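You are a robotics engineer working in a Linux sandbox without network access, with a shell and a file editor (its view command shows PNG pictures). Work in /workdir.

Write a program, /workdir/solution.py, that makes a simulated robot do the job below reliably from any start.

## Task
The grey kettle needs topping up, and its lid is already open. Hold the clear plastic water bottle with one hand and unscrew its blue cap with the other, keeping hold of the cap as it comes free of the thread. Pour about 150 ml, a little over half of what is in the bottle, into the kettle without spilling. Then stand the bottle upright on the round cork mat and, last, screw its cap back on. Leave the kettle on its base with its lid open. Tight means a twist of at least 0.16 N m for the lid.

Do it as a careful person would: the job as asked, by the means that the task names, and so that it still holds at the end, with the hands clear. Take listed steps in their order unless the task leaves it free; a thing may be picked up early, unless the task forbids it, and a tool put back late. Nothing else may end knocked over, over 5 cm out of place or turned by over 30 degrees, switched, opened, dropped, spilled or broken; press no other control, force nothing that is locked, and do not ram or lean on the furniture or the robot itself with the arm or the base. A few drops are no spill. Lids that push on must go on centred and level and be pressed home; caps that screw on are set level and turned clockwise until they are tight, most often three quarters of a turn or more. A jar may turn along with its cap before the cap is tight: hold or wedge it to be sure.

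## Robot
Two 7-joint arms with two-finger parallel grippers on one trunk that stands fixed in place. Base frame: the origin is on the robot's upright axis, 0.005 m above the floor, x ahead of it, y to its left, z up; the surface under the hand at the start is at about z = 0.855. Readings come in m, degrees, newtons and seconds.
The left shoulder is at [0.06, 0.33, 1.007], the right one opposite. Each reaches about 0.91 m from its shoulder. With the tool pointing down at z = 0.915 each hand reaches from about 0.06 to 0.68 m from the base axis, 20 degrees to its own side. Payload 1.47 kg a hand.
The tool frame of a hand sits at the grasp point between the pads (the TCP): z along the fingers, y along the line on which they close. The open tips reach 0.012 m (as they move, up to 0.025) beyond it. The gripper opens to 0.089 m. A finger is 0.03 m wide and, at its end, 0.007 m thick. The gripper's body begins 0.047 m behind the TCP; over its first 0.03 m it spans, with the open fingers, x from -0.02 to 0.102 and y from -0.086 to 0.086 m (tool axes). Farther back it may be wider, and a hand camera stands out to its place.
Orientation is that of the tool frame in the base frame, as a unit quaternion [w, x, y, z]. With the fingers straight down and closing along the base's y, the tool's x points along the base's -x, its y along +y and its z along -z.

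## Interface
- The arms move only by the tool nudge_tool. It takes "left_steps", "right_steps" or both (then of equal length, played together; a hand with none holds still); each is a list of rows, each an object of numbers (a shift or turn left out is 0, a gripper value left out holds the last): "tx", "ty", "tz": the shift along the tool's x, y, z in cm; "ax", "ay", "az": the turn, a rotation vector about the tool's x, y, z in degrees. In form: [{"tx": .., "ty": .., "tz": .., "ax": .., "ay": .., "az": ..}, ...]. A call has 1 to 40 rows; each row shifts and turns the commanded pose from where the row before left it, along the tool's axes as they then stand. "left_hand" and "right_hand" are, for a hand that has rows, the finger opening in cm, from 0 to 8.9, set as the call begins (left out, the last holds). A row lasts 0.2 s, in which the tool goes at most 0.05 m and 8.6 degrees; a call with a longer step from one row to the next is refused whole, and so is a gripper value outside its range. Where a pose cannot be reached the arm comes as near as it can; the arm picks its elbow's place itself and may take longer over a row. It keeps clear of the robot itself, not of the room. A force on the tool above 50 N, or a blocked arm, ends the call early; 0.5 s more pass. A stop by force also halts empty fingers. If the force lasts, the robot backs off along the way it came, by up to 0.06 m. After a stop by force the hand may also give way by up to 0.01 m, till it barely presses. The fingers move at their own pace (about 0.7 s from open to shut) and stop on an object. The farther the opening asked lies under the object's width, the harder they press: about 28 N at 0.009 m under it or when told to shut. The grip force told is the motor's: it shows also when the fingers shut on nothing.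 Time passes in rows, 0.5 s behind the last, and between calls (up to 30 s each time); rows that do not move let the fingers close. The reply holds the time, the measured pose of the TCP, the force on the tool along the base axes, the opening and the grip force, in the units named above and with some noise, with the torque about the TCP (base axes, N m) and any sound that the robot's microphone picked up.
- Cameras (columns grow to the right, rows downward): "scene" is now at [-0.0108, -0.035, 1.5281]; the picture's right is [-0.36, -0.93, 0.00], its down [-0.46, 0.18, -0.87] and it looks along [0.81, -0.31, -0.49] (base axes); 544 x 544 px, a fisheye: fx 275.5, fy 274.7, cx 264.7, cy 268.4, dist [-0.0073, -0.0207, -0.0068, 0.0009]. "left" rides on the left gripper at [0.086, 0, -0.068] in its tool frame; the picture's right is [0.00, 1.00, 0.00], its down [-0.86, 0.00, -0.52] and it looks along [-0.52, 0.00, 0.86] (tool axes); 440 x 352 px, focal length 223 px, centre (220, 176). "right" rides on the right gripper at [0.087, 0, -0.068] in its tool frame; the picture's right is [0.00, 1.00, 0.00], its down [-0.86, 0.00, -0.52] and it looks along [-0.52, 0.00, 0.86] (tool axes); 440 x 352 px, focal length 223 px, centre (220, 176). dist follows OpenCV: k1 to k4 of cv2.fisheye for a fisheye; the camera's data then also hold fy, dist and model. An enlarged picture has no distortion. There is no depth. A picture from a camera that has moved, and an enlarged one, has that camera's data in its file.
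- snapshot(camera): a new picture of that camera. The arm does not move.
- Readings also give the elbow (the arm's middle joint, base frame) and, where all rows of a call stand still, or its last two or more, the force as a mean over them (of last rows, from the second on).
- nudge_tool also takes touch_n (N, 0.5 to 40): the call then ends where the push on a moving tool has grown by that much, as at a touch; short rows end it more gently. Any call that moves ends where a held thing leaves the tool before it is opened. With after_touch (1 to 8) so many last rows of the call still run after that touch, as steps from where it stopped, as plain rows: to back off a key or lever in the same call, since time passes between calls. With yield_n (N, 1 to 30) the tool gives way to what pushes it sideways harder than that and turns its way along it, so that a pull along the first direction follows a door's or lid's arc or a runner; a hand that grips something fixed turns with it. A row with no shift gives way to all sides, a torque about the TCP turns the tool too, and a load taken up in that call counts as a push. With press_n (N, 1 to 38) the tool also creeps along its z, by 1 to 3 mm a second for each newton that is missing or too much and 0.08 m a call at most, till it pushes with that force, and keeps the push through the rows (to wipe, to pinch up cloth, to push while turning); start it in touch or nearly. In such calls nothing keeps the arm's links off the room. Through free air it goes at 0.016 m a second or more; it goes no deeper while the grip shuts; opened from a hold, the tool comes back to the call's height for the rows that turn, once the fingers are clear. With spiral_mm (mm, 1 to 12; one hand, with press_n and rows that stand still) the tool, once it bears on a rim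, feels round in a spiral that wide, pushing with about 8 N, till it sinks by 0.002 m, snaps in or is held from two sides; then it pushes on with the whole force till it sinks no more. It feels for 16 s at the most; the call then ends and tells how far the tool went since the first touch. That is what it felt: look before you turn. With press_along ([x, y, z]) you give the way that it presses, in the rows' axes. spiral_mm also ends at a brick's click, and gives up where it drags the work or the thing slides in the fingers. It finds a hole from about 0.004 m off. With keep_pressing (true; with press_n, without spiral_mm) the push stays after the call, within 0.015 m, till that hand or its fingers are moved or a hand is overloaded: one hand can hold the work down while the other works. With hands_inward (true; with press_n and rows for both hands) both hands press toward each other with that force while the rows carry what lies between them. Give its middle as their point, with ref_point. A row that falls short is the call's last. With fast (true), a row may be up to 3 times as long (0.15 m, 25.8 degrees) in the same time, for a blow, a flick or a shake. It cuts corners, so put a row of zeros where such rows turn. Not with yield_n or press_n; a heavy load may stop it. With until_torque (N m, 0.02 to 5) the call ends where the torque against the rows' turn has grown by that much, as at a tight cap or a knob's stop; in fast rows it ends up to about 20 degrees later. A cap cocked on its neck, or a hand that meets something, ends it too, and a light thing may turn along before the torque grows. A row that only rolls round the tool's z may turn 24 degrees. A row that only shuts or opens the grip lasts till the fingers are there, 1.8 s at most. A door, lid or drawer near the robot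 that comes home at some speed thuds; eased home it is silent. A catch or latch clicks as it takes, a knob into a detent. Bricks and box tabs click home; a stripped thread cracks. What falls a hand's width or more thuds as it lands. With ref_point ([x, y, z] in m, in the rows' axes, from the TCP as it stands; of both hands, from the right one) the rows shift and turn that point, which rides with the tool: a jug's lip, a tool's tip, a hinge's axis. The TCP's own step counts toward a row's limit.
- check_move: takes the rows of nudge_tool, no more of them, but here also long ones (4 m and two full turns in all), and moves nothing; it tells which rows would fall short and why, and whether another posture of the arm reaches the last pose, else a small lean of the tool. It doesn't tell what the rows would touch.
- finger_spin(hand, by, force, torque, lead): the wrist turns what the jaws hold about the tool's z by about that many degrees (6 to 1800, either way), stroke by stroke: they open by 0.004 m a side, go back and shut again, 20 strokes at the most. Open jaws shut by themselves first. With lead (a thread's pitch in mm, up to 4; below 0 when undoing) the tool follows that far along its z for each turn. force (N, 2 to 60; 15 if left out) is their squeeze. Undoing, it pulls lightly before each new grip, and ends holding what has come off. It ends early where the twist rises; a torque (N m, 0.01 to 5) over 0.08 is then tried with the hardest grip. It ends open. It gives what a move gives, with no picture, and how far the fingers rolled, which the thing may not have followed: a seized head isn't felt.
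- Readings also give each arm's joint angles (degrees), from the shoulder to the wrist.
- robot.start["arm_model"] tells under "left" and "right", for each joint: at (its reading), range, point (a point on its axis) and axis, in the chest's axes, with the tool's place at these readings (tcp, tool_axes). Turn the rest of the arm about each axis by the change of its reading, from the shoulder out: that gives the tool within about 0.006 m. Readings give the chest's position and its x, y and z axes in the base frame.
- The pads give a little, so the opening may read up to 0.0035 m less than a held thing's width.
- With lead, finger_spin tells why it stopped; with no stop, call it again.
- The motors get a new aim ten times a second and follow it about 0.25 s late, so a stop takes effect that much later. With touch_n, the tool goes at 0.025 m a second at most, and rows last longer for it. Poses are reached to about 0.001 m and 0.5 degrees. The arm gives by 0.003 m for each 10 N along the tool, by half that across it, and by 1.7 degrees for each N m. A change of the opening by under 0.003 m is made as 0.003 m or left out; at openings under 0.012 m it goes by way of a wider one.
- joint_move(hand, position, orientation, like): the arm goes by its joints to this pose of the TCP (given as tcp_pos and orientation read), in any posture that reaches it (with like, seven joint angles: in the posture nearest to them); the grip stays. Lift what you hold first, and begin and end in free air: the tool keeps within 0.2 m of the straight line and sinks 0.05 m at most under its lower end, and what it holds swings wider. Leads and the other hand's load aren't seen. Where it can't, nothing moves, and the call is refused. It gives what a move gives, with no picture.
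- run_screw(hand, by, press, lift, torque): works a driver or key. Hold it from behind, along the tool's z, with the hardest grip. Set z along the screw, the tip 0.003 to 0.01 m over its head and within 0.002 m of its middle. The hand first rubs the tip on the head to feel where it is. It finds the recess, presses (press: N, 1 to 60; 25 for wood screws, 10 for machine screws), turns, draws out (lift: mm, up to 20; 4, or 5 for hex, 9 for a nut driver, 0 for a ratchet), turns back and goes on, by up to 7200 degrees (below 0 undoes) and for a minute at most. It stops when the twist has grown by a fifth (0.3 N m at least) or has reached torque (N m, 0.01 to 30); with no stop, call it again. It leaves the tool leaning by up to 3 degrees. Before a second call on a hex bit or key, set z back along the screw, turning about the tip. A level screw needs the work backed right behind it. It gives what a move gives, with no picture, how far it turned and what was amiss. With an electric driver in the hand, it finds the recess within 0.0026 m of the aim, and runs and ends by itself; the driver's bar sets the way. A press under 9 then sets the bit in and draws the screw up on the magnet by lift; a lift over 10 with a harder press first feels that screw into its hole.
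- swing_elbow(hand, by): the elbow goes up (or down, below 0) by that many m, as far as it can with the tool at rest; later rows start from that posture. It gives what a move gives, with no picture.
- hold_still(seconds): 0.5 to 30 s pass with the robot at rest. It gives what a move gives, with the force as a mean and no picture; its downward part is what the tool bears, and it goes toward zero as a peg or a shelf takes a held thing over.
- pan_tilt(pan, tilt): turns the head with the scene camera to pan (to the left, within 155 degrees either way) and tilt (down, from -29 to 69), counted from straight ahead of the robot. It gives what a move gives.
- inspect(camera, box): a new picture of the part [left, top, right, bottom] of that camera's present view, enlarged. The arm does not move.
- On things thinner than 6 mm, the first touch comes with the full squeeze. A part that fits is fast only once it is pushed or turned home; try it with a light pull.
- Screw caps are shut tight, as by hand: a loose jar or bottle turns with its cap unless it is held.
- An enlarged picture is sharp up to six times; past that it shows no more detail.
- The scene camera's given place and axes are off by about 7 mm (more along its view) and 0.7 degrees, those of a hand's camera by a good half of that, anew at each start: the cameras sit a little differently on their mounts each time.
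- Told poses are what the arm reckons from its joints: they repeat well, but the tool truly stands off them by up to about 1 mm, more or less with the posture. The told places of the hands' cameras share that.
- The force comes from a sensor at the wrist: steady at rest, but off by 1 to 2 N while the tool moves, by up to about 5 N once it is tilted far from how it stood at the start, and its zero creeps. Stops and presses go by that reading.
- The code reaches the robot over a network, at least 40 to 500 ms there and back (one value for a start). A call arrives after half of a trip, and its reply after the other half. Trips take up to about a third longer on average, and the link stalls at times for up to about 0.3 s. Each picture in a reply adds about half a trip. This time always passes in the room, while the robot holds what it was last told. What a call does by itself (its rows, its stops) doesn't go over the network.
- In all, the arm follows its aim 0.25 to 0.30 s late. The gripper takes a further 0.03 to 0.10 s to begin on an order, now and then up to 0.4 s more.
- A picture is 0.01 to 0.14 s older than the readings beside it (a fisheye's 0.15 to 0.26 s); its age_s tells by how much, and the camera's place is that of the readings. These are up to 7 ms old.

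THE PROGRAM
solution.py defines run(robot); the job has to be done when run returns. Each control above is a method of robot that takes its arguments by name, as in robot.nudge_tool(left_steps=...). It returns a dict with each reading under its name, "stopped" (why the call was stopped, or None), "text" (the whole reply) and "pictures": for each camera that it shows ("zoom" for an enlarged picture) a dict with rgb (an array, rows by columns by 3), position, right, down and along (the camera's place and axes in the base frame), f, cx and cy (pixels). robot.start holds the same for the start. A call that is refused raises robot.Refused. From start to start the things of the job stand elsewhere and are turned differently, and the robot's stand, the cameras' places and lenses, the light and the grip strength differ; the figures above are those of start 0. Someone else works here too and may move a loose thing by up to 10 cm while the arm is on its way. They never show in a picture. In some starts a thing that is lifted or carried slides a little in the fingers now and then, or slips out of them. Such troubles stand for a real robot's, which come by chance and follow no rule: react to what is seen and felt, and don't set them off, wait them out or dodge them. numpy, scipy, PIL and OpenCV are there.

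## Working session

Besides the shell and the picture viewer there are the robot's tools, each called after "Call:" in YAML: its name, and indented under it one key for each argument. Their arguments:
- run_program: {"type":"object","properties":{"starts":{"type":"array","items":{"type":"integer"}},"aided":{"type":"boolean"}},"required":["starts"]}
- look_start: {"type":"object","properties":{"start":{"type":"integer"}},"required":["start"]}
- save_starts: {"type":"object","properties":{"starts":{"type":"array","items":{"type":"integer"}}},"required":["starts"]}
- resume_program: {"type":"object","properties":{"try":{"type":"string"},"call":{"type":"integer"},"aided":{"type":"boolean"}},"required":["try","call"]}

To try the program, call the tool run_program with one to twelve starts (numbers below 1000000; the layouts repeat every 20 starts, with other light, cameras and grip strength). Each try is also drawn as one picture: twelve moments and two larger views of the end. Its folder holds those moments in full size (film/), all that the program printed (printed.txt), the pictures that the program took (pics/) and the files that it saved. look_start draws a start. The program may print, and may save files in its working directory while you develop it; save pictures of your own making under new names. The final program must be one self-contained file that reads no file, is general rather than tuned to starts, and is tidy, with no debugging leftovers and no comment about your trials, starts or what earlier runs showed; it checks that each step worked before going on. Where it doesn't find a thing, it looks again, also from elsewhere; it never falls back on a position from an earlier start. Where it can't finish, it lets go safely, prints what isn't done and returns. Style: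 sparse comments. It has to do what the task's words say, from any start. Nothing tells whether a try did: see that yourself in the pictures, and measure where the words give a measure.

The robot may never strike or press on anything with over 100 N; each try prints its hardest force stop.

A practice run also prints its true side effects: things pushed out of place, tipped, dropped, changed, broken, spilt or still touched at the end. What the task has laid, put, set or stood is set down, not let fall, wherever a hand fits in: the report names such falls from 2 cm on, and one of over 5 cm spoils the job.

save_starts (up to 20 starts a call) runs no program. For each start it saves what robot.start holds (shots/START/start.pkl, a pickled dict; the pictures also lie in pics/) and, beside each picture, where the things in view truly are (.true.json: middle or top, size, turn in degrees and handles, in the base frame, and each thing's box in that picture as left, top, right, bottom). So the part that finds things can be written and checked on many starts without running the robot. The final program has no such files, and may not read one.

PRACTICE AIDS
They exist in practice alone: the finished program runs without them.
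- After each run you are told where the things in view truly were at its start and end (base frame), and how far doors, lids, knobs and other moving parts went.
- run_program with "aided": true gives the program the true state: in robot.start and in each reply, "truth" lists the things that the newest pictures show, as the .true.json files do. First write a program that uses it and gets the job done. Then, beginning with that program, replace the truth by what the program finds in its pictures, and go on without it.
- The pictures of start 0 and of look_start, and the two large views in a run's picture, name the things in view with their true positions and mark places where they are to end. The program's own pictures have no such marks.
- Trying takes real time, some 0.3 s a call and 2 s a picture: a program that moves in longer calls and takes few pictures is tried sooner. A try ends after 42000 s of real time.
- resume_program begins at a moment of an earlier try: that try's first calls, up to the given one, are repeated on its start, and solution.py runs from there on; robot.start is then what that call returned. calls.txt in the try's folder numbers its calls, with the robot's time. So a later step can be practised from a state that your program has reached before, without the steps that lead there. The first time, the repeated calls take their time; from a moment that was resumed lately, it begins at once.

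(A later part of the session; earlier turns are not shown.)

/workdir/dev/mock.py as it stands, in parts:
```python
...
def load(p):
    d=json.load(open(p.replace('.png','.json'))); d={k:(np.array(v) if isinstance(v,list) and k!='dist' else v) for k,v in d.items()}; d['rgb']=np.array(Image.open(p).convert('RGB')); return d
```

Call:
run_program:
  starts: [136,137,138,139,140,141,142,143,144,145,146,147]
  aided: true

```text
start 136: the program ran to its end; ended at 87 s after 54 calls; force stops 1, the hardest at 62 N; side effects: none; picture: runs/027_start136/film.png
truly, at the start (base frame, m): large water bottle middle [0.292, 0.071, 0.988], turned 109.0 degrees; kettle middle [0.597, -0.206, 0.977], turned -87.0 degrees; cork trivet middle [0.473, 0.243, 0.869], turned 161.0 degrees; lid middle [0.292, 0.071, 1.11], turned 109.0 degrees; kettle lid middle [0.598, -0.228, 1.136], turned to 82.0 degrees (shut 0.0, open 82.0)
truly, at the end (base frame, m): large water bottle middle [0.292, 0.071, 0.988], turned 110.0 degrees; kettle middle [0.597, -0.206, 0.977], turned -87.0 degrees; cork trivet middle [0.473, 0.243, 0.869], turned 161.0 degrees; kettle lid middle [0.598, -0.228, 1.136], turned to 82.0 degrees (shut 0.0, open 82.0); water heater gas cock middle [0.743, 0.586, 1.208], turned to -0.0 degrees (shut 0.0, open 90.0)
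truly, parts that move: kettle lid turns from 0 (shut) to 82 (open) degrees: 82 at the start, 82 to 82 on the way, 82 at the end; water heater igniter button slides from 0 (shut) to 2 (open) mm: -0 at the start, -0 to -0 on the way, -0 at the end; water heater knob turns from 0 (shut) to 170 (open) degrees: 0 at the start, 0 to 0 on the way, 0 at the end; water heater gas cock turns from 0 (shut) to 90 (open) degrees: -0 at the start, -0 to -0 on the way, -0 at the end; kettle switch turns from 0 (shut) to 14 (open) degrees: 0 at the start, 0 to 0 on the way, 0 at the end; kitchen top drawer slides from 0 (shut) to 384 (open) mm: 0 at the start, 0 to 0 on the way, 0 at the end
SCEN 16 lowdrop
Taking the cap again: the left hand lost what it held.
Stopped: the left hand did not arrive: stopped in row 12 (left hand): the force on the tool passed its limit at 62 N (the readings are from after the stop); the commanded pose is now the measured one. Not done: unscrew the cap, pour the water, stand the bottle on the mat, screw the cap back on.

start 137: the program ran to its end; ended at 144 s after 87 calls; force stops 0; side effects: none; picture: runs/027_start137/film.png
truly, at the start (base frame, m): large water bottle middle [0.383, -0.061, 0.992], turned 165.0 degrees; kettle middle [0.596, -0.186, 0.981], turned -89.0 degrees; cork trivet middle [0.432, 0.417, 0.873], turned 0.0 degrees; lid middle [0.383, -0.061, 1.114], turned 165.0 degrees; kettle lid middle [0.597, -0.208, 1.139], turned to 82.0 degrees (shut 0.0, open 82.0); kettle switch middle [0.5, -0.211, 0.905], turned to 0.0 degrees (shut 0.0, open 14.0)
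truly, at the end (base frame, m): large water bottle middle [0.434, 0.421, 1.004], turned 171.0 degrees; kettle middle [0.596, -0.186, 0.981], turned -89.0 degrees; cork trivet middle [0.432, 0.417, 0.873], turned 0.0 degrees; lid middle [0.434, 0.421, 1.126], turned -167.0 degrees; water heater gas cock middle [0.782, 0.598, 1.212], turned to -0.0 degrees (shut 0.0, open 90.0); seedling crate middle [0.799, 0.469, 1.042], turned -89.0 degrees; pot lid middle [0.528, 0.661, 0.885], turned -89.0 degrees
truly, parts that move: kettle lid turns from 0 (shut) to 82 (open) degrees: 82 at the start, 82 to 82 on the way, 82 at the end; kettle switch turns from 0 (shut) to 14 (open) degrees: 0 at the start, 0 to 0 on the way, 0 at the end; kitchen top drawer slides from 0 (shut) to 384 (open) mm: 0 at the start, 0 to 0 on the way, 0 at the end; kitchen third drawer slides from 0 (shut) to 384 (open) mm: 0 at the start, 0 to 0 on the way, 0 at the end; water heater gas cock turns from 0 (shut) to 90 (open) degrees: -0 at the start, -0 to -0 on the way, -0 at the end; cooker gas cock turns from 0 (shut) to 90 (open) degrees: 90 at the start, 90 to 90 on the way, 90 at the end
SCEN 17 None

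start 138: the program ran to its end; ended at 127 s after 85 calls; force stops 0; side effects: none; picture: runs/027_start138/film.png
truly, at the start (base frame, m): large water bottle middle [0.34, -0.112, 0.98], turned -145.0 degrees; kettle middle [0.543, -0.306, 0.969], turned -96.0 degrees; cork trivet middle [0.545, 0.145, 0.861], turned 105.0 degrees; lid middle [0.34, -0.112, 1.102], turned -145.0 degrees; kettle lid middle [0.542, -0.328, 1.127], turned to 82.0 degrees (shut 0.0, open 82.0); left curtain middle [0.683, -0.252, 1.473], its own corners [[0.709, 0.182, 1.028], [0.626, -0.686, 1.022], [0.643, -0.691, 1.925], [0.726, 0.169, 1.925]], 5% lying open
truly, at the end (base frame, m): large water bottle middle [0.542, 0.145, 0.992], turned -157.0 degrees; kettle middle [0.543, -0.306, 0.969], turned -96.0 degrees; cork trivet middle [0.545, 0.145, 0.861], turned 104.0 degrees; lid middle [0.542, 0.145, 1.114], turned -142.0 degrees; plastic beaker middle [0.719, 0.062, 0.915], turned -96.0 degrees; water heater igniter button middle [0.701, 0.528, 1.375], slid to -0.0 (shut 0.0, open 0.002); water heater knob middle [0.704, 0.623, 1.375], turned to 0.0 degrees (shut 0.0, open 170.0); seedling crate middle [0.818, 0.323, 1.03], turned -96.0 degrees; kettle lid middle [0.542, -0.328, 1.127], turned to 82.0 degrees (shut 0.0, open 82.0); flower pot middle [0.46, 0.756, 1.021], turned -96.0 degrees; kettle base cord middle [0.727, -0.117, 0.86]; water heater pilot gas button middle [0.716, 0.682, 1.375], slid to -0.0 (shut 0.0, open 0.002)
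truly, parts that move: kettle lid turns from 0 (shut) to 82 (open) degrees: 82 at the start, 82 to 82 on the way, 82 at the end; kettle switch turns from 0 (shut) to 14 (open) degrees: 0 at the start, 0 to 0 on the way, 0 at the end; water heater igniter button slides from 0 (shut) to 2 (open) mm: -0 at the start, -0 to -0 on the way, -0 at the end; water heater knob turns from 0 (shut) to 170 (open) degrees: 0 at the start, 0 to 0 on the way, 0 at the end; water heater pilot gas button slides from 0 (shut) to 2 (open) mm: -0 at the start, -0 to -0 on the way, -0 at the end; kitchen top drawer slides from 0 (shut) to 384 (open) mm: 0 at the start, 0 to 0 on the way, 0 at the end; kitchen third drawer slides from 0 (shut) to 384 (open) mm: 0 at the start, 0 to 0 on the way, 0 at the end; water heater gas cock turns from 0 (shut) to 90 (open) degrees: -0 at the start, -0 to -0 on the way, -0 at the end
SCEN 18 None

start 139: the program ran to its end; ended at 84 s after 58 calls; force stops 0; side effects: big water bottle/cap is still touched; picture: runs/027_start139/film.png
truly, at the start (base frame, m): large water bottle middle [0.34, -0.1, 0.982], turned 70.0 degrees; kettle middle [0.617, -0.216, 0.971], turned -91.0 degrees; cork trivet middle [0.49, 0.174, 0.863], turned -63.0 degrees; lid middle [0.34, -0.1, 1.104], turned 70.0 degrees; kettle lid middle [0.617, -0.238, 1.13], turned to 82.0 degrees (shut 0.0, open 82.0)
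truly, at the end (base frame, m): large water bottle middle [0.341, -0.1, 0.982], turned 70.0 degrees; kettle middle [0.617, -0.216, 0.971], turned -91.0 degrees; cork trivet middle [0.49, 0.174, 0.863], turned -63.0 degrees; kettle lid middle [0.617, -0.238, 1.13], turned to 82.0 degrees (shut 0.0, open 82.0); water heater igniter button middle [0.709, 0.628, 1.378], slid to -0.0 (shut 0.0, open 0.002)
truly, parts that move: kettle lid turns from 0 (shut) to 82 (open) degrees: 82 at the start, 82 to 82 on the way, 82 at the end; water heater igniter button slides from 0 (shut) to 2 (open) mm: -0 at the start, -0 to -0 on the way, -0 at the end; kettle switch turns from 0 (shut) to 14 (open) degrees: 0 at the start, 0 to 0 on the way, 0 at the end; kitchen top drawer slides from 0 (shut) to 384 (open) mm: 0 at the start, 0 to 0 on the way, 0 at the end; cooker front left knob turns from 0 (shut) to 160 (open) degrees: 0 at the start, 0 to 0 on the way, 0 at the end; kitchen third drawer slides from 0 (shut) to 384 (open) mm: 0 at the start, 0 to 0 on the way, 0 at the end
SCEN 19 None
Taking the cap again: the left hand lost what it held.
Stopped: the cap was not found. Not done: unscrew the cap, pour the water, stand the bottle on the mat, screw the cap back on.

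start 140: the program ran to its end; ended at 316 s after 195 calls; force stops 0; side effects: none; picture: runs/027_start140/film.png
truly, at the start (base frame, m): large water bottle middle [0.549, -0.025, 0.99], turned -75.0 degrees; kettle middle [0.565, -0.309, 0.978], turned -93.0 degrees; cork trivet middle [0.407, 0.201, 0.871], turned -28.0 degrees; lid middle [0.549, -0.025, 1.112], turned -75.0 degrees; kettle lid middle [0.565, -0.331, 1.137], turned to 82.0 degrees (shut 0.0, open 82.0)
truly, at the end (base frame, m): large water bottle middle [0.401, 0.201, 1.002], turned -45.0 degrees; kettle middle [0.565, -0.309, 0.978], turned -93.0 degrees; cork trivet middle [0.407, 0.201, 0.871], turned -28.0 degrees; lid middle [0.401, 0.201, 1.124], turned 9.0 degrees; water heater igniter button middle [0.685, 0.531, 1.385], slid to -0.0 (shut 0.0, open 0.002); water heater knob middle [0.684, 0.626, 1.385], turned to 0.0 degrees (shut 0.0, open 170.0); plastic beaker middle [0.655, 0.07, 0.925], turned -93.0 degrees; flower pot middle [0.435, 0.749, 1.031], turned -93.0 degrees; water heater pilot gas button middle [0.694, 0.686, 1.385], slid to -0.0 (shut 0.0, open 0.002)
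truly, parts that move: kettle lid turns from 0 (shut) to 82 (open) degrees: 82 at the start, 82 to 82 on the way, 82 at the end; water heater igniter button slides from 0 (shut) to 2 (open) mm: -0 at the start, -0 to -0 on the way, -0 at the end; water heater knob turns from 0 (shut) to 170 (open) degrees: 0 at the start, 0 to 0 on the way, 0 at the end; water heater pilot gas button slides from 0 (shut) to 2 (open) mm: -0 at the start, -0 to -0 on the way, -0 at the end; kettle switch turns from 0 (shut) to 14 (open) degrees: 0 at the start, 0 to 0 on the way, 0 at the end; cooker gas cock turns from 0 (shut) to 90 (open) degrees: 90 at the start, 90 to 90 on the way, 90 at the end; kitchen top drawer slides from 0 (shut) to 384 (open) mm: 0 at the start, 0 to 0 on the way, 0 at the end; water heater gas cock turns from 0 (shut) to 90 (open) degrees: -0 at the start, -0 to -0 on the way, -0 at the end
SCEN 0 lowdrop
Taking the cap again: the cap slid in the fingers.

start 141: the program ran to its end; ended at 178 s after 111 calls; force stops 0; side effects: none; picture: runs/027_start141/film.png
truly, at the start (base frame, m): large water bottle middle [0.399, -0.023, 0.994], turned 122.0 degrees; kettle middle [0.647, -0.266, 0.983], turned -89.0 degrees; cork trivet middle [0.666, 0.273, 0.875], turned 9.0 degrees; lid middle [0.399, -0.023, 1.116], turned 122.0 degrees; kettle lid middle [0.648, -0.288, 1.141], turned to 82.0 degrees (shut 0.0, open 82.0)
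truly, at the end (base frame, m): large water bottle middle [0.668, 0.28, 1.006], turned 113.0 degrees; kettle middle [0.647, -0.266, 0.983], turned -89.0 degrees; cork trivet middle [0.666, 0.273, 0.875], turned 9.0 degrees; lid middle [0.668, 0.28, 1.128], turned 173.0 degrees; seedling crate middle [0.848, 0.39, 1.044], turned -89.0 degrees; water heater gas cock middle [0.831, 0.519, 1.214], turned to -0.0 degrees (shut 0.0, open 90.0); plastic beaker middle [0.862, 0.071, 0.929], turned -89.0 degrees; water heater igniter button middle [0.708, 0.581, 1.389], slid to -0.0 (shut 0.0, open 0.002); seedling crate middle [0.848, 0.39, 0.927], turned -89.0 degrees; water heater knob middle [0.7, 0.676, 1.389], turned to 0.0 degrees (shut 0.0, open 170.0); flower pot middle [0.443, 0.78, 1.035], turned -89.0 degrees
truly, parts that move: kettle lid turns from 0 (shut) to 82 (open) degrees: 82 at the start, 82 to 82 on the way, 82 at the end; water heater igniter button slides from 0 (shut) to 2 (open) mm: -0 at the start, -0 to -0 on the way, -0 at the end; water heater knob turns from 0 (shut) to 170 (open) degrees: 0 at the start, 0 to 0 on the way, 0 at the end; kettle switch turns from 0 (shut) to 14 (open) degrees: 0 at the start, 0 to 0 on the way, 0 at the end; kitchen top drawer slides from 0 (shut) to 384 (open) mm: 0 at the start, 0 to 0 on the way, 0 at the end; water heater gas cock turns from 0 (shut) to 90 (open) degrees: -0 at the start, -0 to -0 on the way, -0 at the end; cooker gas cock turns from 0 (shut) to 90 (open) degrees: 90 at the start, 90 to 90 on the way, 90 at the end; kitchen third drawer slides from 0 (shut) to 384 (open) mm: 0 at the start, 0 to 0 on the way, 0 at the end
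SCEN 1 None

start 142: the program ran to its end; ended at 420 s after 226 calls; force stops 0; side effects: none; picture: runs/027_start142/film.png
truly, at the start (base frame, m): large water bottle middle [0.535, 0.06, 0.989], turned 9.0 degrees; kettle middle [0.571, -0.252, 0.978], turned -92.0 degrees; cork trivet middle [0.332, 0.112, 0.87], turned -60.0 degrees; lid middle [0.535, 0.06, 1.111], turned 9.0 degrees; kettle lid middle [0.571, -0.274, 1.137], turned to 82.0 degrees (shut 0.0, open 82.0)
truly, at the end (base frame, m): large water bottle middle [0.332, 0.112, 1.001], turned 22.0 degrees; kettle middle [0.571, -0.252, 0.978], turned -92.0 degrees; cork trivet middle [0.332, 0.112, 0.87], turned -60.0 degrees; lid middle [0.332, 0.112, 1.123], turned -23.0 degrees; water heater igniter button middle [0.666, 0.592, 1.384], slid to -0.0 (shut 0.0, open 0.002); water heater knob middle [0.662, 0.687, 1.384], turned to 0.0 degrees (shut 0.0, open 170.0); kettle lid middle [0.571, -0.274, 1.137], turned to 82.0 degrees (shut 0.0, open 82.0)
truly, parts that move: kettle lid turns from 0 (shut) to 82 (open) degrees: 82 at the start, 82 to 82 on the way, 82 at the end; water heater igniter button slides from 0 (shut) to 2 (open) mm: -0 at the start, -0 to -0 on the way, -0 at the end; water heater knob turns from 0 (shut) to 170 (open) degrees: 0 at the start, 0 to 0 on the way, 0 at the end; kettle switch turns from 0 (shut) to 14 (open) degrees: 0 at the start, 0 to 0 on the way, 0 at the end; water heater gas cock turns from 0 (shut) to 90 (open) degrees: -0 at the start, -0 to -0 on the way, -0 at the end; kitchen top drawer slides from 0 (shut) to 384 (open) mm: 0 at the start, 0 to 0 on the way, 0 at the end; pan cupboard right door turns from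 0 (shut) to 100 (open) degrees: 0 at the start, 0 to 0 on the way, 0 at the end; cooker gas cock turns from 0 (shut) to 90 (open) degrees: 90 at the start, 90 to 90 on the way, 90 at the end
SCEN 2 drop
Taking the cap again: the cap is not between the fingers.
Taking the cap again: the left hand lost what it held.

start 143: the program ran to its end; ended at 147 s after 98 calls; force stops 0; side effects: none; picture: runs/027_start143/film.png
truly, at the start (base frame, m): large water bottle middle [0.602, 0.124, 0.985], turned 127.0 degrees; kettle middle [0.56, -0.269, 0.974], turned -96.0 degrees; cork trivet middle [0.541, 0.344, 0.866], turned 161.0 degrees; kettle lid middle [0.559, -0.291, 1.132], turned to 82.0 degrees (shut 0.0, open 82.0); lid middle [0.602, 0.124, 1.107], turned 127.0 degrees
truly, at the end (base frame, m): large water bottle middle [0.542, 0.345, 0.997], turned 148.0 degrees; kettle middle [0.56, -0.269, 0.974], turned -96.0 degrees; cork trivet middle [0.541, 0.345, 0.866], turned 161.0 degrees; lid middle [0.542, 0.345, 1.119], turned -174.0 degrees; water heater gas cock middle [0.835, 0.488, 1.205], turned to -0.0 degrees (shut 0.0, open 90.0); seedling crate middle [0.837, 0.359, 1.036], turned -96.0 degrees; water heater igniter button middle [0.72, 0.564, 1.38], slid to -0.0 (shut 0.0, open 0.002); pot lid middle [0.589, 0.581, 0.878], turned -96.0 degrees; seedling crate middle [0.837, 0.359, 0.919], turned -96.0 degrees; water heater knob middle [0.723, 0.659, 1.38], turned to 0.0 degrees (shut 0.0, open 170.0); plastic beaker middle [0.823, 0.128, 0.92], turned -96.0 degrees
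truly, parts that move: kettle lid turns from 0 (shut) to 82 (open) degrees: 82 at the start, 82 to 82 on the way, 82 at the end; water heater igniter button slides from 0 (shut) to 2 (open) mm: -0 at the start, -0 to -0 on the way, -0 at the end; water heater knob turns from 0 (shut) to 170 (open) degrees: 0 at the start, 0 to 0 on the way, 0 at the end; kettle switch turns from 0 (shut) to 14 (open) degrees: 0 at the start, 0 to 0 on the way, 0 at the end; water heater gas cock turns from 0 (shut) to 90 (open) degrees: -0 at the start, -0 to -0 on the way, -0 at the end; cooker gas cock turns from 0 (shut) to 90 (open) degrees: 90 at the start, 90 to 90 on the way, 90 at the end; kitchen top drawer slides from 0 (shut) to 384 (open) mm: 0 at the start, 0 to 0 on the way, 0 at the end
SCEN 3 None

start 144: the program ran to its end; ended at 175 s after 104 calls; force stops 0; side effects: none; picture: runs/027_start144/film.png
truly, at the start (base frame, m): large water bottle middle [0.422, -0.032, 0.977], turned -53.0 degrees; kettle middle [0.658, -0.17, 0.966], turned -87.0 degrees; cork trivet middle [0.416, 0.214, 0.858], turned 126.0 degrees; lid middle [0.422, -0.032, 1.099], turned -53.0 degrees; kettle lid middle [0.66, -0.192, 1.124], turned to 82.0 degrees (shut 0.0, open 82.0); kettle switch middle [0.563, -0.199, 0.89], turned to 0.0 degrees (shut 0.0, open 14.0)
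truly, at the end (base frame, m): large water bottle middle [0.415, 0.213, 0.989], turned -49.0 degrees; kettle middle [0.658, -0.17, 0.966], turned -87.0 degrees; cork trivet middle [0.416, 0.214, 0.858], turned 126.0 degrees; lid middle [0.415, 0.213, 1.111], turned 159.0 degrees; water heater igniter button middle [0.69, 0.678, 1.372], slid to -0.0 (shut 0.0, open 0.002); kettle lid middle [0.66, -0.192, 1.124], turned to 82.0 degrees (shut 0.0, open 82.0)
truly, parts that move: kettle lid turns from 0 (shut) to 82 (open) degrees: 82 at the start, 82 to 82 on the way, 82 at the end; kettle switch turns from 0 (shut) to 14 (open) degrees: 0 at the start, 0 to 0 on the way, 0 at the end; water heater igniter button slides from 0 (shut) to 2 (open) mm: -0 at the start, -0 to -0 on the way, -0 at the end; kitchen top drawer slides from 0 (shut) to 384 (open) mm: 0 at the start, 0 to 0 on the way, 0 at the end; kitchen third drawer slides from 0 (shut) to 384 (open) mm: 0 at the start, 0 to 0 on the way, 0 at the end; cooker gas cock turns from 0 (shut) to 90 (open) degrees: 90 at the start, 90 to 90 on the way, 90 at the end
SCEN 4 latedrop
Taking the cap again: the cap slid in the fingers.

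start 145: the program ran to its end; ended at 112 s after 83 calls; force stops 0; side effects: none; picture: runs/027_start145/film.png
truly, at the start (base frame, m): large water bottle middle [0.504, 0.04, 0.985], turned -34.0 degrees; kettle middle [0.614, -0.165, 0.974], turned -85.0 degrees; cork trivet middle [0.548, 0.232, 0.866], turned 83.0 degrees; lid middle [0.504, 0.04, 1.107], turned -34.0 degrees; kettle lid middle [0.617, -0.187, 1.132], turned to 82.0 degrees (shut 0.0, open 82.0)
truly, at the end (base frame, m): large water bottle middle [0.543, 0.236, 0.997], turned -23.0 degrees; kettle middle [0.614, -0.165, 0.974], turned -85.0 degrees; cork trivet middle [0.548, 0.232, 0.866], turned 83.0 degrees; lid middle [0.543, 0.236, 1.119], turned -48.0 degrees; plastic beaker middle [0.728, 0.23, 0.92], turned -85.0 degrees; kettle lid middle [0.617, -0.187, 1.132], turned to 82.0 degrees (shut 0.0, open 82.0); kettle base cord middle [0.759, 0.055, 0.866]; seedling crate middle [0.765, 0.505, 1.035], turned -85.0 degrees; water heater gas cock middle [0.737, 0.632, 1.205], turned to -0.0 degrees (shut 0.0, open 90.0); left curtain middle [0.741, -0.085, 1.478], its own corners [[0.685, 0.346, 1.033], [0.767, -0.523, 1.028], [0.786, -0.524, 1.931], [0.703, 0.336, 1.93]], 5% lying open
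truly, parts that move: kettle lid turns from 0 (shut) to 82 (open) degrees: 82 at the start, 82 to 82 on the way, 82 at the end; water heater gas cock turns from 0 (shut) to 90 (open) degrees: -0 at the start, -0 to -0 on the way, -0 at the end; kettle switch turns from 0 (shut) to 14 (open) degrees: 0 at the start, 0 to 0 on the way, 0 at the end; kitchen top drawer slides from 0 (shut) to 384 (open) mm: 0 at the start, 0 to 0 on the way, 0 at the end; cooker gas cock turns from 0 (shut) to 90 (open) degrees: 90 at the start, 90 to 90 on the way, 90 at the end
SCEN 5 None

start 146: the program ran to its end; ended at 142 s after 93 calls; force stops 0; side effects: none; picture: runs/027_start146/film.png
truly, at the start (base frame, m): large water bottle middle [0.576, 0.298, 0.978], turned 15.0 degrees; kettle middle [0.659, -0.181, 0.967], turned -90.0 degrees; cork trivet middle [0.395, 0.088, 0.859], turned 30.0 degrees; lid middle [0.576, 0.298, 1.1], turned 15.0 degrees; kettle lid middle [0.659, -0.202, 1.125], turned to 82.0 degrees (shut 0.0, open 82.0)
truly, at the end (base frame, m): large water bottle middle [0.385, 0.087, 0.99], turned 12.0 degrees; kettle middle [0.659, -0.181, 0.967], turned -90.0 degrees; cork trivet middle [0.395, 0.088, 0.859], turned 30.0 degrees; lid middle [0.385, 0.087, 1.112], turned -51.0 degrees; kettle lid middle [0.659, -0.202, 1.125], turned to 82.0 degrees (shut 0.0, open 82.0); kettle switch middle [0.562, -0.205, 0.891], turned to 0.0 degrees (shut 0.0, open 14.0); water heater igniter button middle [0.724, 0.665, 1.373], slid to -0.0 (shut 0.0, open 0.002)
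truly, parts that move: kettle lid turns from 0 (shut) to 82 (open) degrees: 82 at the start, 82 to 82 on the way, 82 at the end; water heater igniter button slides from 0 (shut) to 2 (open) mm: -0 at the start, -0 to -0 on the way, -0 at the end; water heater gas cock turns from 0 (shut) to 90 (open) degrees: -0 at the start, -0 to -0 on the way, -0 at the end; kettle switch turns from 0 (shut) to 14 (open) degrees: 0 at the start, 0 to 0 on the way, 0 at the end; kitchen top drawer slides from 0 (shut) to 384 (open) mm: 0 at the start, 0 to 0 on the way, 0 at the end; cooker gas cock turns from 0 (shut) to 90 (open) degrees: 90 at the start, 90 to 90 on the way, 90 at the end
SCEN 6 moved

start 147: the program ran to its end; ended at 228 s after 156 calls; force stops 0; side effects: none; picture: runs/027_start147/film.png
truly, at the start (base frame, m): large water bottle middle [0.342, 0.015, 0.992], turned 92.0 degrees; kettle middle [0.577, -0.262, 0.981], turned -91.0 degrees; cork trivet middle [0.418, 0.292, 0.873], turned -60.0 degrees; lid middle [0.342, 0.015, 1.114], turned 92.0 degrees; kettle lid middle [0.577, -0.284, 1.14], turned to 82.0 degrees (shut 0.0, open 82.0)
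truly, at the end (base frame, m): large water bottle middle [0.424, 0.291, 1.004], turned 83.0 degrees; kettle middle [0.577, -0.262, 0.981], turned -91.0 degrees; cork trivet middle [0.418, 0.293, 0.873], turned -60.0 degrees; lid middle [0.424, 0.291, 1.127], turned 27.0 degrees; water heater igniter button middle [0.666, 0.582, 1.388], slid to -0.0 (shut 0.0, open 0.002); water heater knob middle [0.661, 0.677, 1.388], turned to 0.0 degrees (shut 0.0, open 170.0); flower pot middle [0.408, 0.79, 1.033], turned -91.0 degrees; plastic beaker middle [0.738, 0.118, 0.928], turned -91.0 degrees; seedling crate middle [0.8, 0.387, 1.043], turned -91.0 degrees; water heater gas cock middle [0.786, 0.516, 1.212], turned to -0.0 degrees (shut 0.0, open 90.0)
truly, parts that move: kettle lid turns from 0 (shut) to 82 (open) degrees: 82 at the start, 82 to 82 on the way, 82 at the end; water heater igniter button slides from 0 (shut) to 2 (open) mm: -0 at the start, -0 to -0 on the way, -0 at the end; water heater knob turns from 0 (shut) to 170 (open) degrees: 0 at the start, 0 to 0 on the way, 0 at the end; water heater gas cock turns from 0 (shut) to 90 (open) degrees: -0 at the start, -0 to -0 on the way, -0 at the end; water heater pilot gas button slides from 0 (shut) to 2 (open) mm: -0 at the start, -0 to -0 on the way, -0 at the end; kettle switch turns from 0 (shut) to 14 (open) degrees: 0 at the start, 0 to 0 on the way, 0 at the end; kitchen top drawer slides from 0 (shut) to 384 (open) mm: 0 at the start, 0 to 0 on the way, 0 at the end; kitchen third drawer slides from 0 (shut) to 384 (open) mm: 0 at the start, 0 to 0 on the way, 0 at the end
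SCEN 7 slip
Taking the cap again: the cap slid in the fingers.
```

```bash
cd /workdir && cat dev/brief.py; python3 dev/brief.py 027_start136 20 60 | cut -c1-260; echo; python3 dev/brief.py 027_start139 20 60 | cut -c1-260
```

```text
import sys,re
L=open(f'/workdir/runs/{sys.argv[1]}/log.txt').read().split('\n'); a=int(sys.argv[2]); b=int(sys.argv[3]); n=0
for l in L:
    m=re.match(r'(\d+) ',l)
    if m: n=int(m[1])
    if a<=n<=b and 'trivet' not in l and 'kettle' not in l and 'find_mat' not in l and not re.match(r'\d+ (insp|snap)',l):
        l=re.sub(r' t \S+ w\d+','',l); l=re.sub(r' M \[.*?\]','',l) if 'M' not in sys.argv else l; l=re.sub(r' q \[.*?\]','',l) if 'q' not in sys.argv else l
        print(l.strip().replace('large water ','').replace('nudge_ ','').replace(', ',' ')[:170])
20 left_hand=0.0 left=13 [0.2917 0.0704 1.1684] F [0.2 0.3 0.3] o 0.0
* span 155.0 0.0
21 left=7 [0.2927 0.0704 1.1671] F [-0.1 0.3 0.2] o 0.0
* fit_top [0.2935 0.0679 1.1166] 0.8079
23 left=7 [0.292 0.0702 1.1677] F [0.0 0.1 0.3] o 0.0
* fit_top [0.291  0.067  1.1143] 0.7901
* sight left [0.2914 0.0712 1.1162] bias [ 0.0001 -0.0039 -0.    ] res 0.0
25 left=1 [0.2907 0.0715 1.158] F [0.1 0.2 0.0] o 0.0
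26 touch_n=3.0 left=21 [0.2915 0.0716 1.1411] F [0.0 0.2 0.9] o 0.0 !! ["stopped in row 15 (left hand): the force on the tool changed by as much as was asked; the command
* felt [0.2914 0.0712 1.1161]
27 left=1 [0.2914 0.0715 1.153] F [0.0 0.5 0.1] o 0.0
28 left_hand=5.0 left=1 [0.2914 0.0715 1.1529] F [-0.17 0.35 0.26] o 0.0499
29 left=4 [0.2913 0.0713 1.128] F [-0.1 0.0 0.2] o 0.0499
30 left_hand=2.0 left=1 [0.2913 0.0713 1.1281] F [-0.1 -0.12 0.4] o 0.0312
31 left=3 [0.291 0.071 1.1282] F [0.2 0.4 0.3] o 0.0312
T lid [0.291 0.071 1.111] 117.0 0
32 left=27 [0.2913 0.071 1.1312] F [0.1 0.2 0.8] o 0.0312
T lid [0.291 0.071 1.114] 59.0 1
* cap edge 0.0539
34 touch_n=5.0 left=7 [0.2912 0.0714 1.143] F [0.2 -0.1 0.3] o 0.0312
T lid [0.291 0.072 1.125] 59.0 1
35 left=2 [0.2917 0.0711 1.1685] F [0.1 0.1 0.2] o 0.0312
T lid [0.291 0.071 1.15] 59.0 1
36 left=23 [0.4593 0.3007 1.2025] F [0.0 0.1 0.3] o 0.0312
T lid [0.46 0.301 1.185] -52.0 1
* EMULATE check_cap
* lay [0.5    0.43   0.9446] yaw -77.1985 lean 0.0 0.9592
37 left=17 [0.4983 0.4302 0.9434] F [-0.3 0.1 0.1] o 0.02 !! ['heard: thud' 'stopped in row 17 (left hand): the held thing left the tool; the commanded pose is now the me
T lid [0.576 0.498 0.87] -131.0 0
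38 left=9 [0.498 0.4302 1.1659] F [0.1 0.3 0.0] o 0.02
39 left=13 [0.3603 0.4306 1.3017] F [-0.2 0.0 0.2] o 0.02
* wears_cap 0.0013
41 right_hand=8.9 right=1 [0.2922 0.0698 0.9623] F [5.08 -0.25 -0.15] o 0.0888
T bottle [0.292 0.071 0.988] 110.0 0
42 right=11 [0.3021 0.0213 1.1958] F [4.8 -0.2 0.2] o 0.0888
43 right=16 [0.3296 -0.4398 1.2912] F [-0.2 0.4 -0.3] o 0.0888
44 left_hand=5.0 left=1 [0.3603 0.4305 1.3018] F [-0.11 0.33 0.1] o 0.0499
45 left=1 [0.3603 0.4305 1.3018] F [-0.12 0.34 0.09] o 0.0499
* fit_cap [0.5591 0.4799 0.8879] 0.7213 [0. 0. 1.]
* rim -0.1777
48 left=11 [0.5562 0.4885 1.177] F [0.4 0.2 -0.1] o 0.0499
* fit_cap [0.5718 0.4979 0.8706] 0.7356 [0. 0. 1.]
* rim -0.0811
50 left=21 [0.539 0.5182 1.1716] F [-0.7 0.3 -0.9] o 0.0499 !! ['stops so far: 1 the hardest at 62 N' 'stopped in row 12 (left hand): the force on the tool passed its lim
51 left=8 [0.3589 0.4317 1.3052] F [-0.1 -0.1 0.0] o 0.0499 !! ['stops so far: 1 the hardest at 62 N']
52 right_hand=8.9 right=1 [0.3301 -0.4399 1.2906] F [-0.17 -0.2 -0.02] o 0.0888 !! ['stops so far: 1 the hardest at 62 N']
53 right=3 [0.3303 -0.4401 1.3404] F [-0.4 -0.2 0.1] o 0.0888 !! ['stops so far: 1 the hardest at 62 N']
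54 right=3 [0.3301 -0.4396 1.2906] F [-0.1 -0.1 -0.2] o 0.0888 !! ['stops so far: 1 the hardest at 62 N']


20 left_hand=0.0 left=19 [0.3408 -0.0999 1.1599] F [0.0 0.4 0.0] o 0.0
* span 155.0 0.0
21 left=7 [0.3415 -0.1001 1.1609] F [0.3 0.1 0.0] o 0.0
* fit_top [ 0.3389 -0.1012  1.1122] 0.7795
23 left=5 [0.3418 -0.0991 1.1608] F [0.1 0.1 0.0] o 0.0
* fit_top [ 0.3383 -0.0983  1.1126] 0.8081
* sight left [ 0.3411 -0.0995  1.1095] bias [ 0.0009 -0.0005  0.    ] res 0.0
25 left=1 [0.3414 -0.0993 1.1503] F [0.2 0.2 0.2] o 0.0
26 touch_n=3.0 left=21 [0.3419 -0.0993 1.1354] F [0.2 0.1 0.6] o 0.0 !! ["stopped in row 14 (left hand): the force on the tool changed by as much as was asked; the comman
* felt [ 0.3411 -0.0995  1.1104]
27 left=1 [0.3413 -0.0991 1.1467] F [-0.2 0.2 0.2] o 0.0
28 left_hand=5.0 left=1 [0.3412 -0.0993 1.1468] F [0.05 0.09 -0.02] o 0.0496
29 left=4 [0.3411 -0.0995 1.1227] F [0.1 0.0 0.2] o 0.0496
30 left_hand=2.0 left=1 [0.3412 -0.0993 1.1227] F [0.37 0.48 0.36] o 0.0313
31 left=3 [0.3411 -0.0994 1.1228] F [0.6 0.8 0.7] o 0.0313
T bottle [0.341 -0.099 0.983] 71.0 0
T lid [0.341 -0.1 1.105] 78.0 0
32 left=27 [0.3408 -0.0996 1.1257] F [0.6 -0.1 1.3] o 0.0313
T bottle [0.341 -0.099 0.983] 70.0 0
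T lid [0.34 -0.099 1.108] 20.0 0
* cap edge 0.0534
34 touch_n=5.0 left=7 [0.3409 -0.099 1.1373] F [0.2 0.2 -0.1] o 0.0313
T lid [0.341 -0.099 1.119] 20.0 0
35 left=2 [0.3412 -0.0992 1.162] F [0.2 0.1 -0.1] o 0.0313
T lid [0.341 -0.099 1.144] 20.0 0
36 left=23 [0.4342 0.2186 1.1896] F [0.2 -0.1 -0.1] o 0.0195 !! ['heard: thud thud' 'stopped in row 19 (left hand): the held thing left the tool; the commanded pose is no
37 left=9 [0.3597 0.4301 1.3025] F [0.3 0.1 0.1] o 0.0195
T bottle [0.341 -0.1 0.982] 70.0 0
T bottle [0.341 -0.1 0.983] 70.0 0
* wears_cap 0.0014
39 right_hand=8.9 right=1 [0.3407 -0.1003 0.9557] F [-0.87 -0.38 -0.89] o 0.0883
T bottle [0.341 -0.1 0.982] 70.0 0
40 right=11 [0.3377 -0.15 1.1903] F [-1.1 -0.3 -0.7] o 0.0883
41 right=16 [0.3291 -0.4407 1.2906] F [0.3 -0.4 0.0] o 0.0883
42 left_hand=5.0 left=1 [0.3598 0.4299 1.3025] F [0.0 0.26 0.01] o 0.0496
43 left=1 [0.3598 0.4299 1.3025] F [0.03 0.2 0.0] o 0.0496
45 pan_ti pan=25 tilt=50
47 pan_ti pan=-25 tilt=50
49 pan_ti pan=0 tilt=30
51 left=10 [0.3598 0.4304 1.302] F [0.0 0.1 0.4] o 0.0496
53 left=17 [0.3597 0.4304 1.3027] F [0.1 0.2 0.2] o 0.0496
55 left=21 [0.3598 0.4301 1.3025] F [0.2 0.3 0.4] o 0.0496
56 right_hand=8.9 right=1 [0.3293 -0.4404 1.2901] F [0.13 -0.69 -0.07] o 0.0883
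57 right=3 [0.3293 -0.4398 1.3396] F [0.1 -0.2 0.0] o 0.0883
58 right=3 [0.3288 -0.4398 1.2894] F [-0.2 -0.8 0.0] o 0.0883
```

View /workdir/runs/027_start139/film.png

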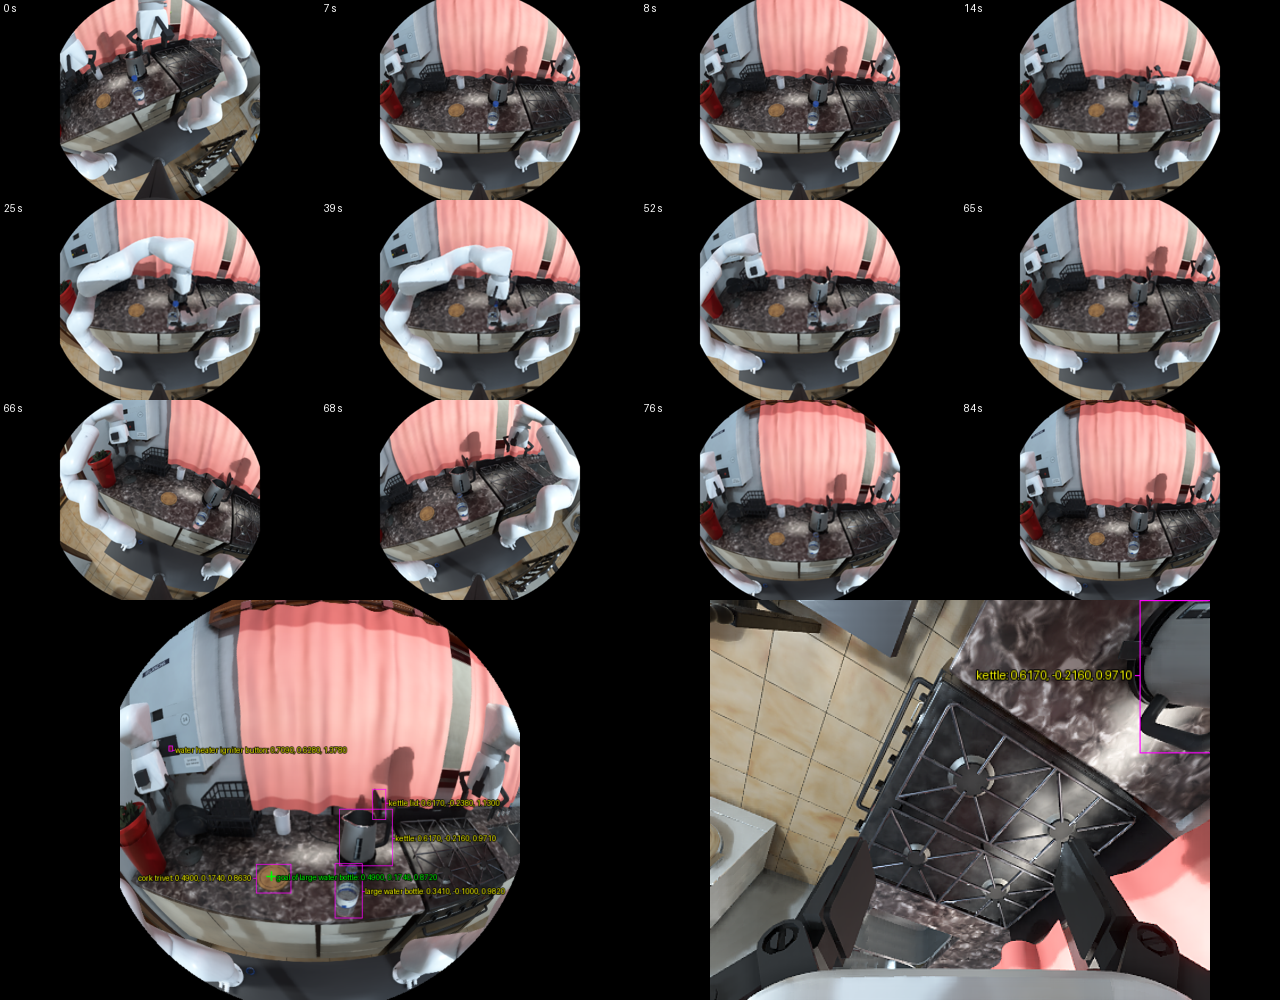

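View /workdir/runs/027_start136/film.png

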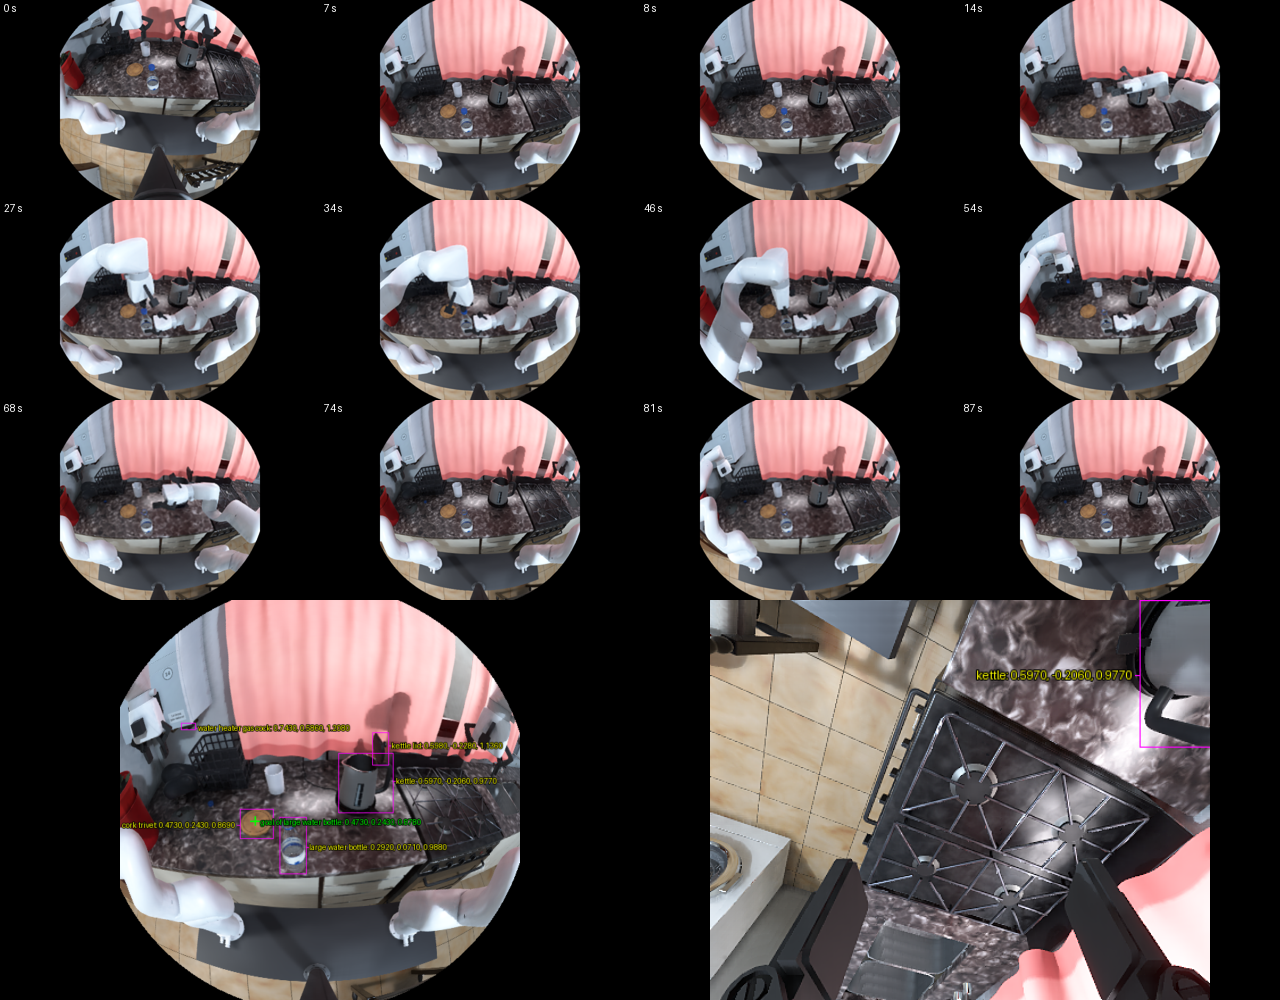

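```bash
cd /workdir && ls runs/027_start136/film runs/027_start136/pics | tr '\n' ' ' | cut -c1-900; echo; python3 - <<'E'
import json,glob,collections,numpy as np
D=collections.defaultdict(dict)
for f in glob.glob('shots/*/**/*.true.json',recursive=True):
    s=int(f.split('/')[1])%20
    j=json.load(open(f))
    for t in (j if isinstance(j,list) else j.get('things',j.get('truth',[]))):
        D[t['name']][s]=t
for n,v in D.items():
    c=np.array([t.get('centre') or t.get('top') or t.get('middle') for t in v.values()])
    print(n,len(v),c.min(0),c.max(0),list(v.values())[0].get('size'), v.get(16,{}).get('centre'))
E
python3 dev/brief.py 027_start136 48 51 M q; grep -n "^50 " runs/027_start136/log.txt | cut -c1-700
```

```text
runs/027_start136/film: 00_0s.png 01_7s.png 02_8s.png 03_14s.png 04_27s.png 05_34s.png 06_46s.png 07_54s.png 08_68s.png 09_74s.png 10_81s.png 11_87s.png  runs/027_start136/pics: 000_left.json 000_left.png 000_right.json 000_right.png 000_scene.json 000_scene.png 005_scene.json 005_scene.png 006_zoom.json 006_zoom.png 007_scene.json 007_scene.png 008_scene.json 008_scene.png 009_zoom.json 009_zoom.png 011_zoom.json 011_zoom.png 014_zoom.json 014_zoom.png 016_zoom.json 016_zoom.png 018_zoom.json 018_zoom.png 021_zoom.json 021_zoom.png 026_zoom.json 026_zoom.png 028_zoom.json 028_zoom.png 040_zoom.json 040_zoom.png 049_zoom.json 049_zoom.png 057_scene.json 057_scene.png 058_zoom.json 058_zoom.png 060_zoom.json 060_zoom.png 

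large water bottle 19 [ 0.292 -0.112  0.977] [0.602 0.298 0.994] [0.07, 0.07, 0.25] [0.292, 0.071, 0.985]
kettle 19 [ 0.543 -0.309  0.966] [ 0.679 -0.165  0.983] [0.219, 0.156, 0.196] [0.597, -0.206, 0.974]
cork trivet 19 [0.332 0.088 0.858] [0.666 0.438 0.875] [0.136, 0.136, 0.012] [0.472, 0.243, 0.866]
lid 18 [ 0.292 -0.112  1.099] [0.602 0.139 1.116] [0.032, 0.032, 0.013] [0.292, 0.071, 1.107]
kettle lid 19 [ 0.542 -0.331  1.124] [ 0.681 -0.187  1.142] None [0.598, -0.228, 1.133]
kettle switch 6 [ 0.445 -0.327  0.89 ] [ 0.52  -0.197  0.907] None None
left curtain 3 [ 0.683 -0.252  1.474] [ 0.727 -0.199  1.488] None None
48 left=11 [0.5562 0.4885 1.177] F [0.4 0.2 -0.1] M [-0.04 0.05 -0.01] o 0.0499 q [-20 15 3 62 -1 103 71]
* fit_cap [0.5718 0.4979 0.8706] 0.7356 [0. 0. 1.]
* rim -0.0811
50 left=21 [0.539 0.5182 1.1716] F [-0.7 0.3 -0.9] M [-0.01 -0.07 0.0] o 0.0499 q [-29 8 6 74 4 95 10] !! ['stops so far: 1 the hardest at 62 N' 'stopped in row 12 (left 
51 left=8 [0.3589 0.4317 1.3052] F [-0.1 -0.1 0.0] M [0.0 -0.01 0.01] o 0.0499 q [-25 -12 6 69 -1 123 -3] !! ['stops so far: 1 the hardest at 62 N']
91:50 nudge_ left=21 t 81.0 w7 [0.539, 0.5182, 1.1716] F [-0.7, 0.3, -0.9] M [-0.01, -0.07, 0.0] o 0.0499 q [-29, 8, 6, 74, 4, 95, 10] !! ['stops so far: 1, the hardest at 62 N', 'stopped in row 12 (left hand): the force on the tool passed its limit at 62 N (the readings are from after the stop); the commanded pose is now the measured one']
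```

```bash
cd /workdir && python3 - <<'E'
from PIL import Image
ims=[Image.open(f'runs/027_start136/film/{n}.png') for n in ('10_81s','11_87s')]+[Image.open('runs/027_start139/film/08_66s.png')]
print([i.size for i in ims])
W=ims[0].size[0]
out=Image.new('RGB',(1500,600))
for k,i in enumerate(ims):
    w,h=i.size
    out.paste(i.crop((int(0.02*w) if k<2 else int(.08*w),0,int(0.52*w) if k<2 else int(.58*w),int(.6*h))).resize((500,600),Image.LANCZOS),(500*k,0))
out.save('/tmp/v.png')
E
```

```text
[(640, 400), (640, 400), (640, 400)]
```

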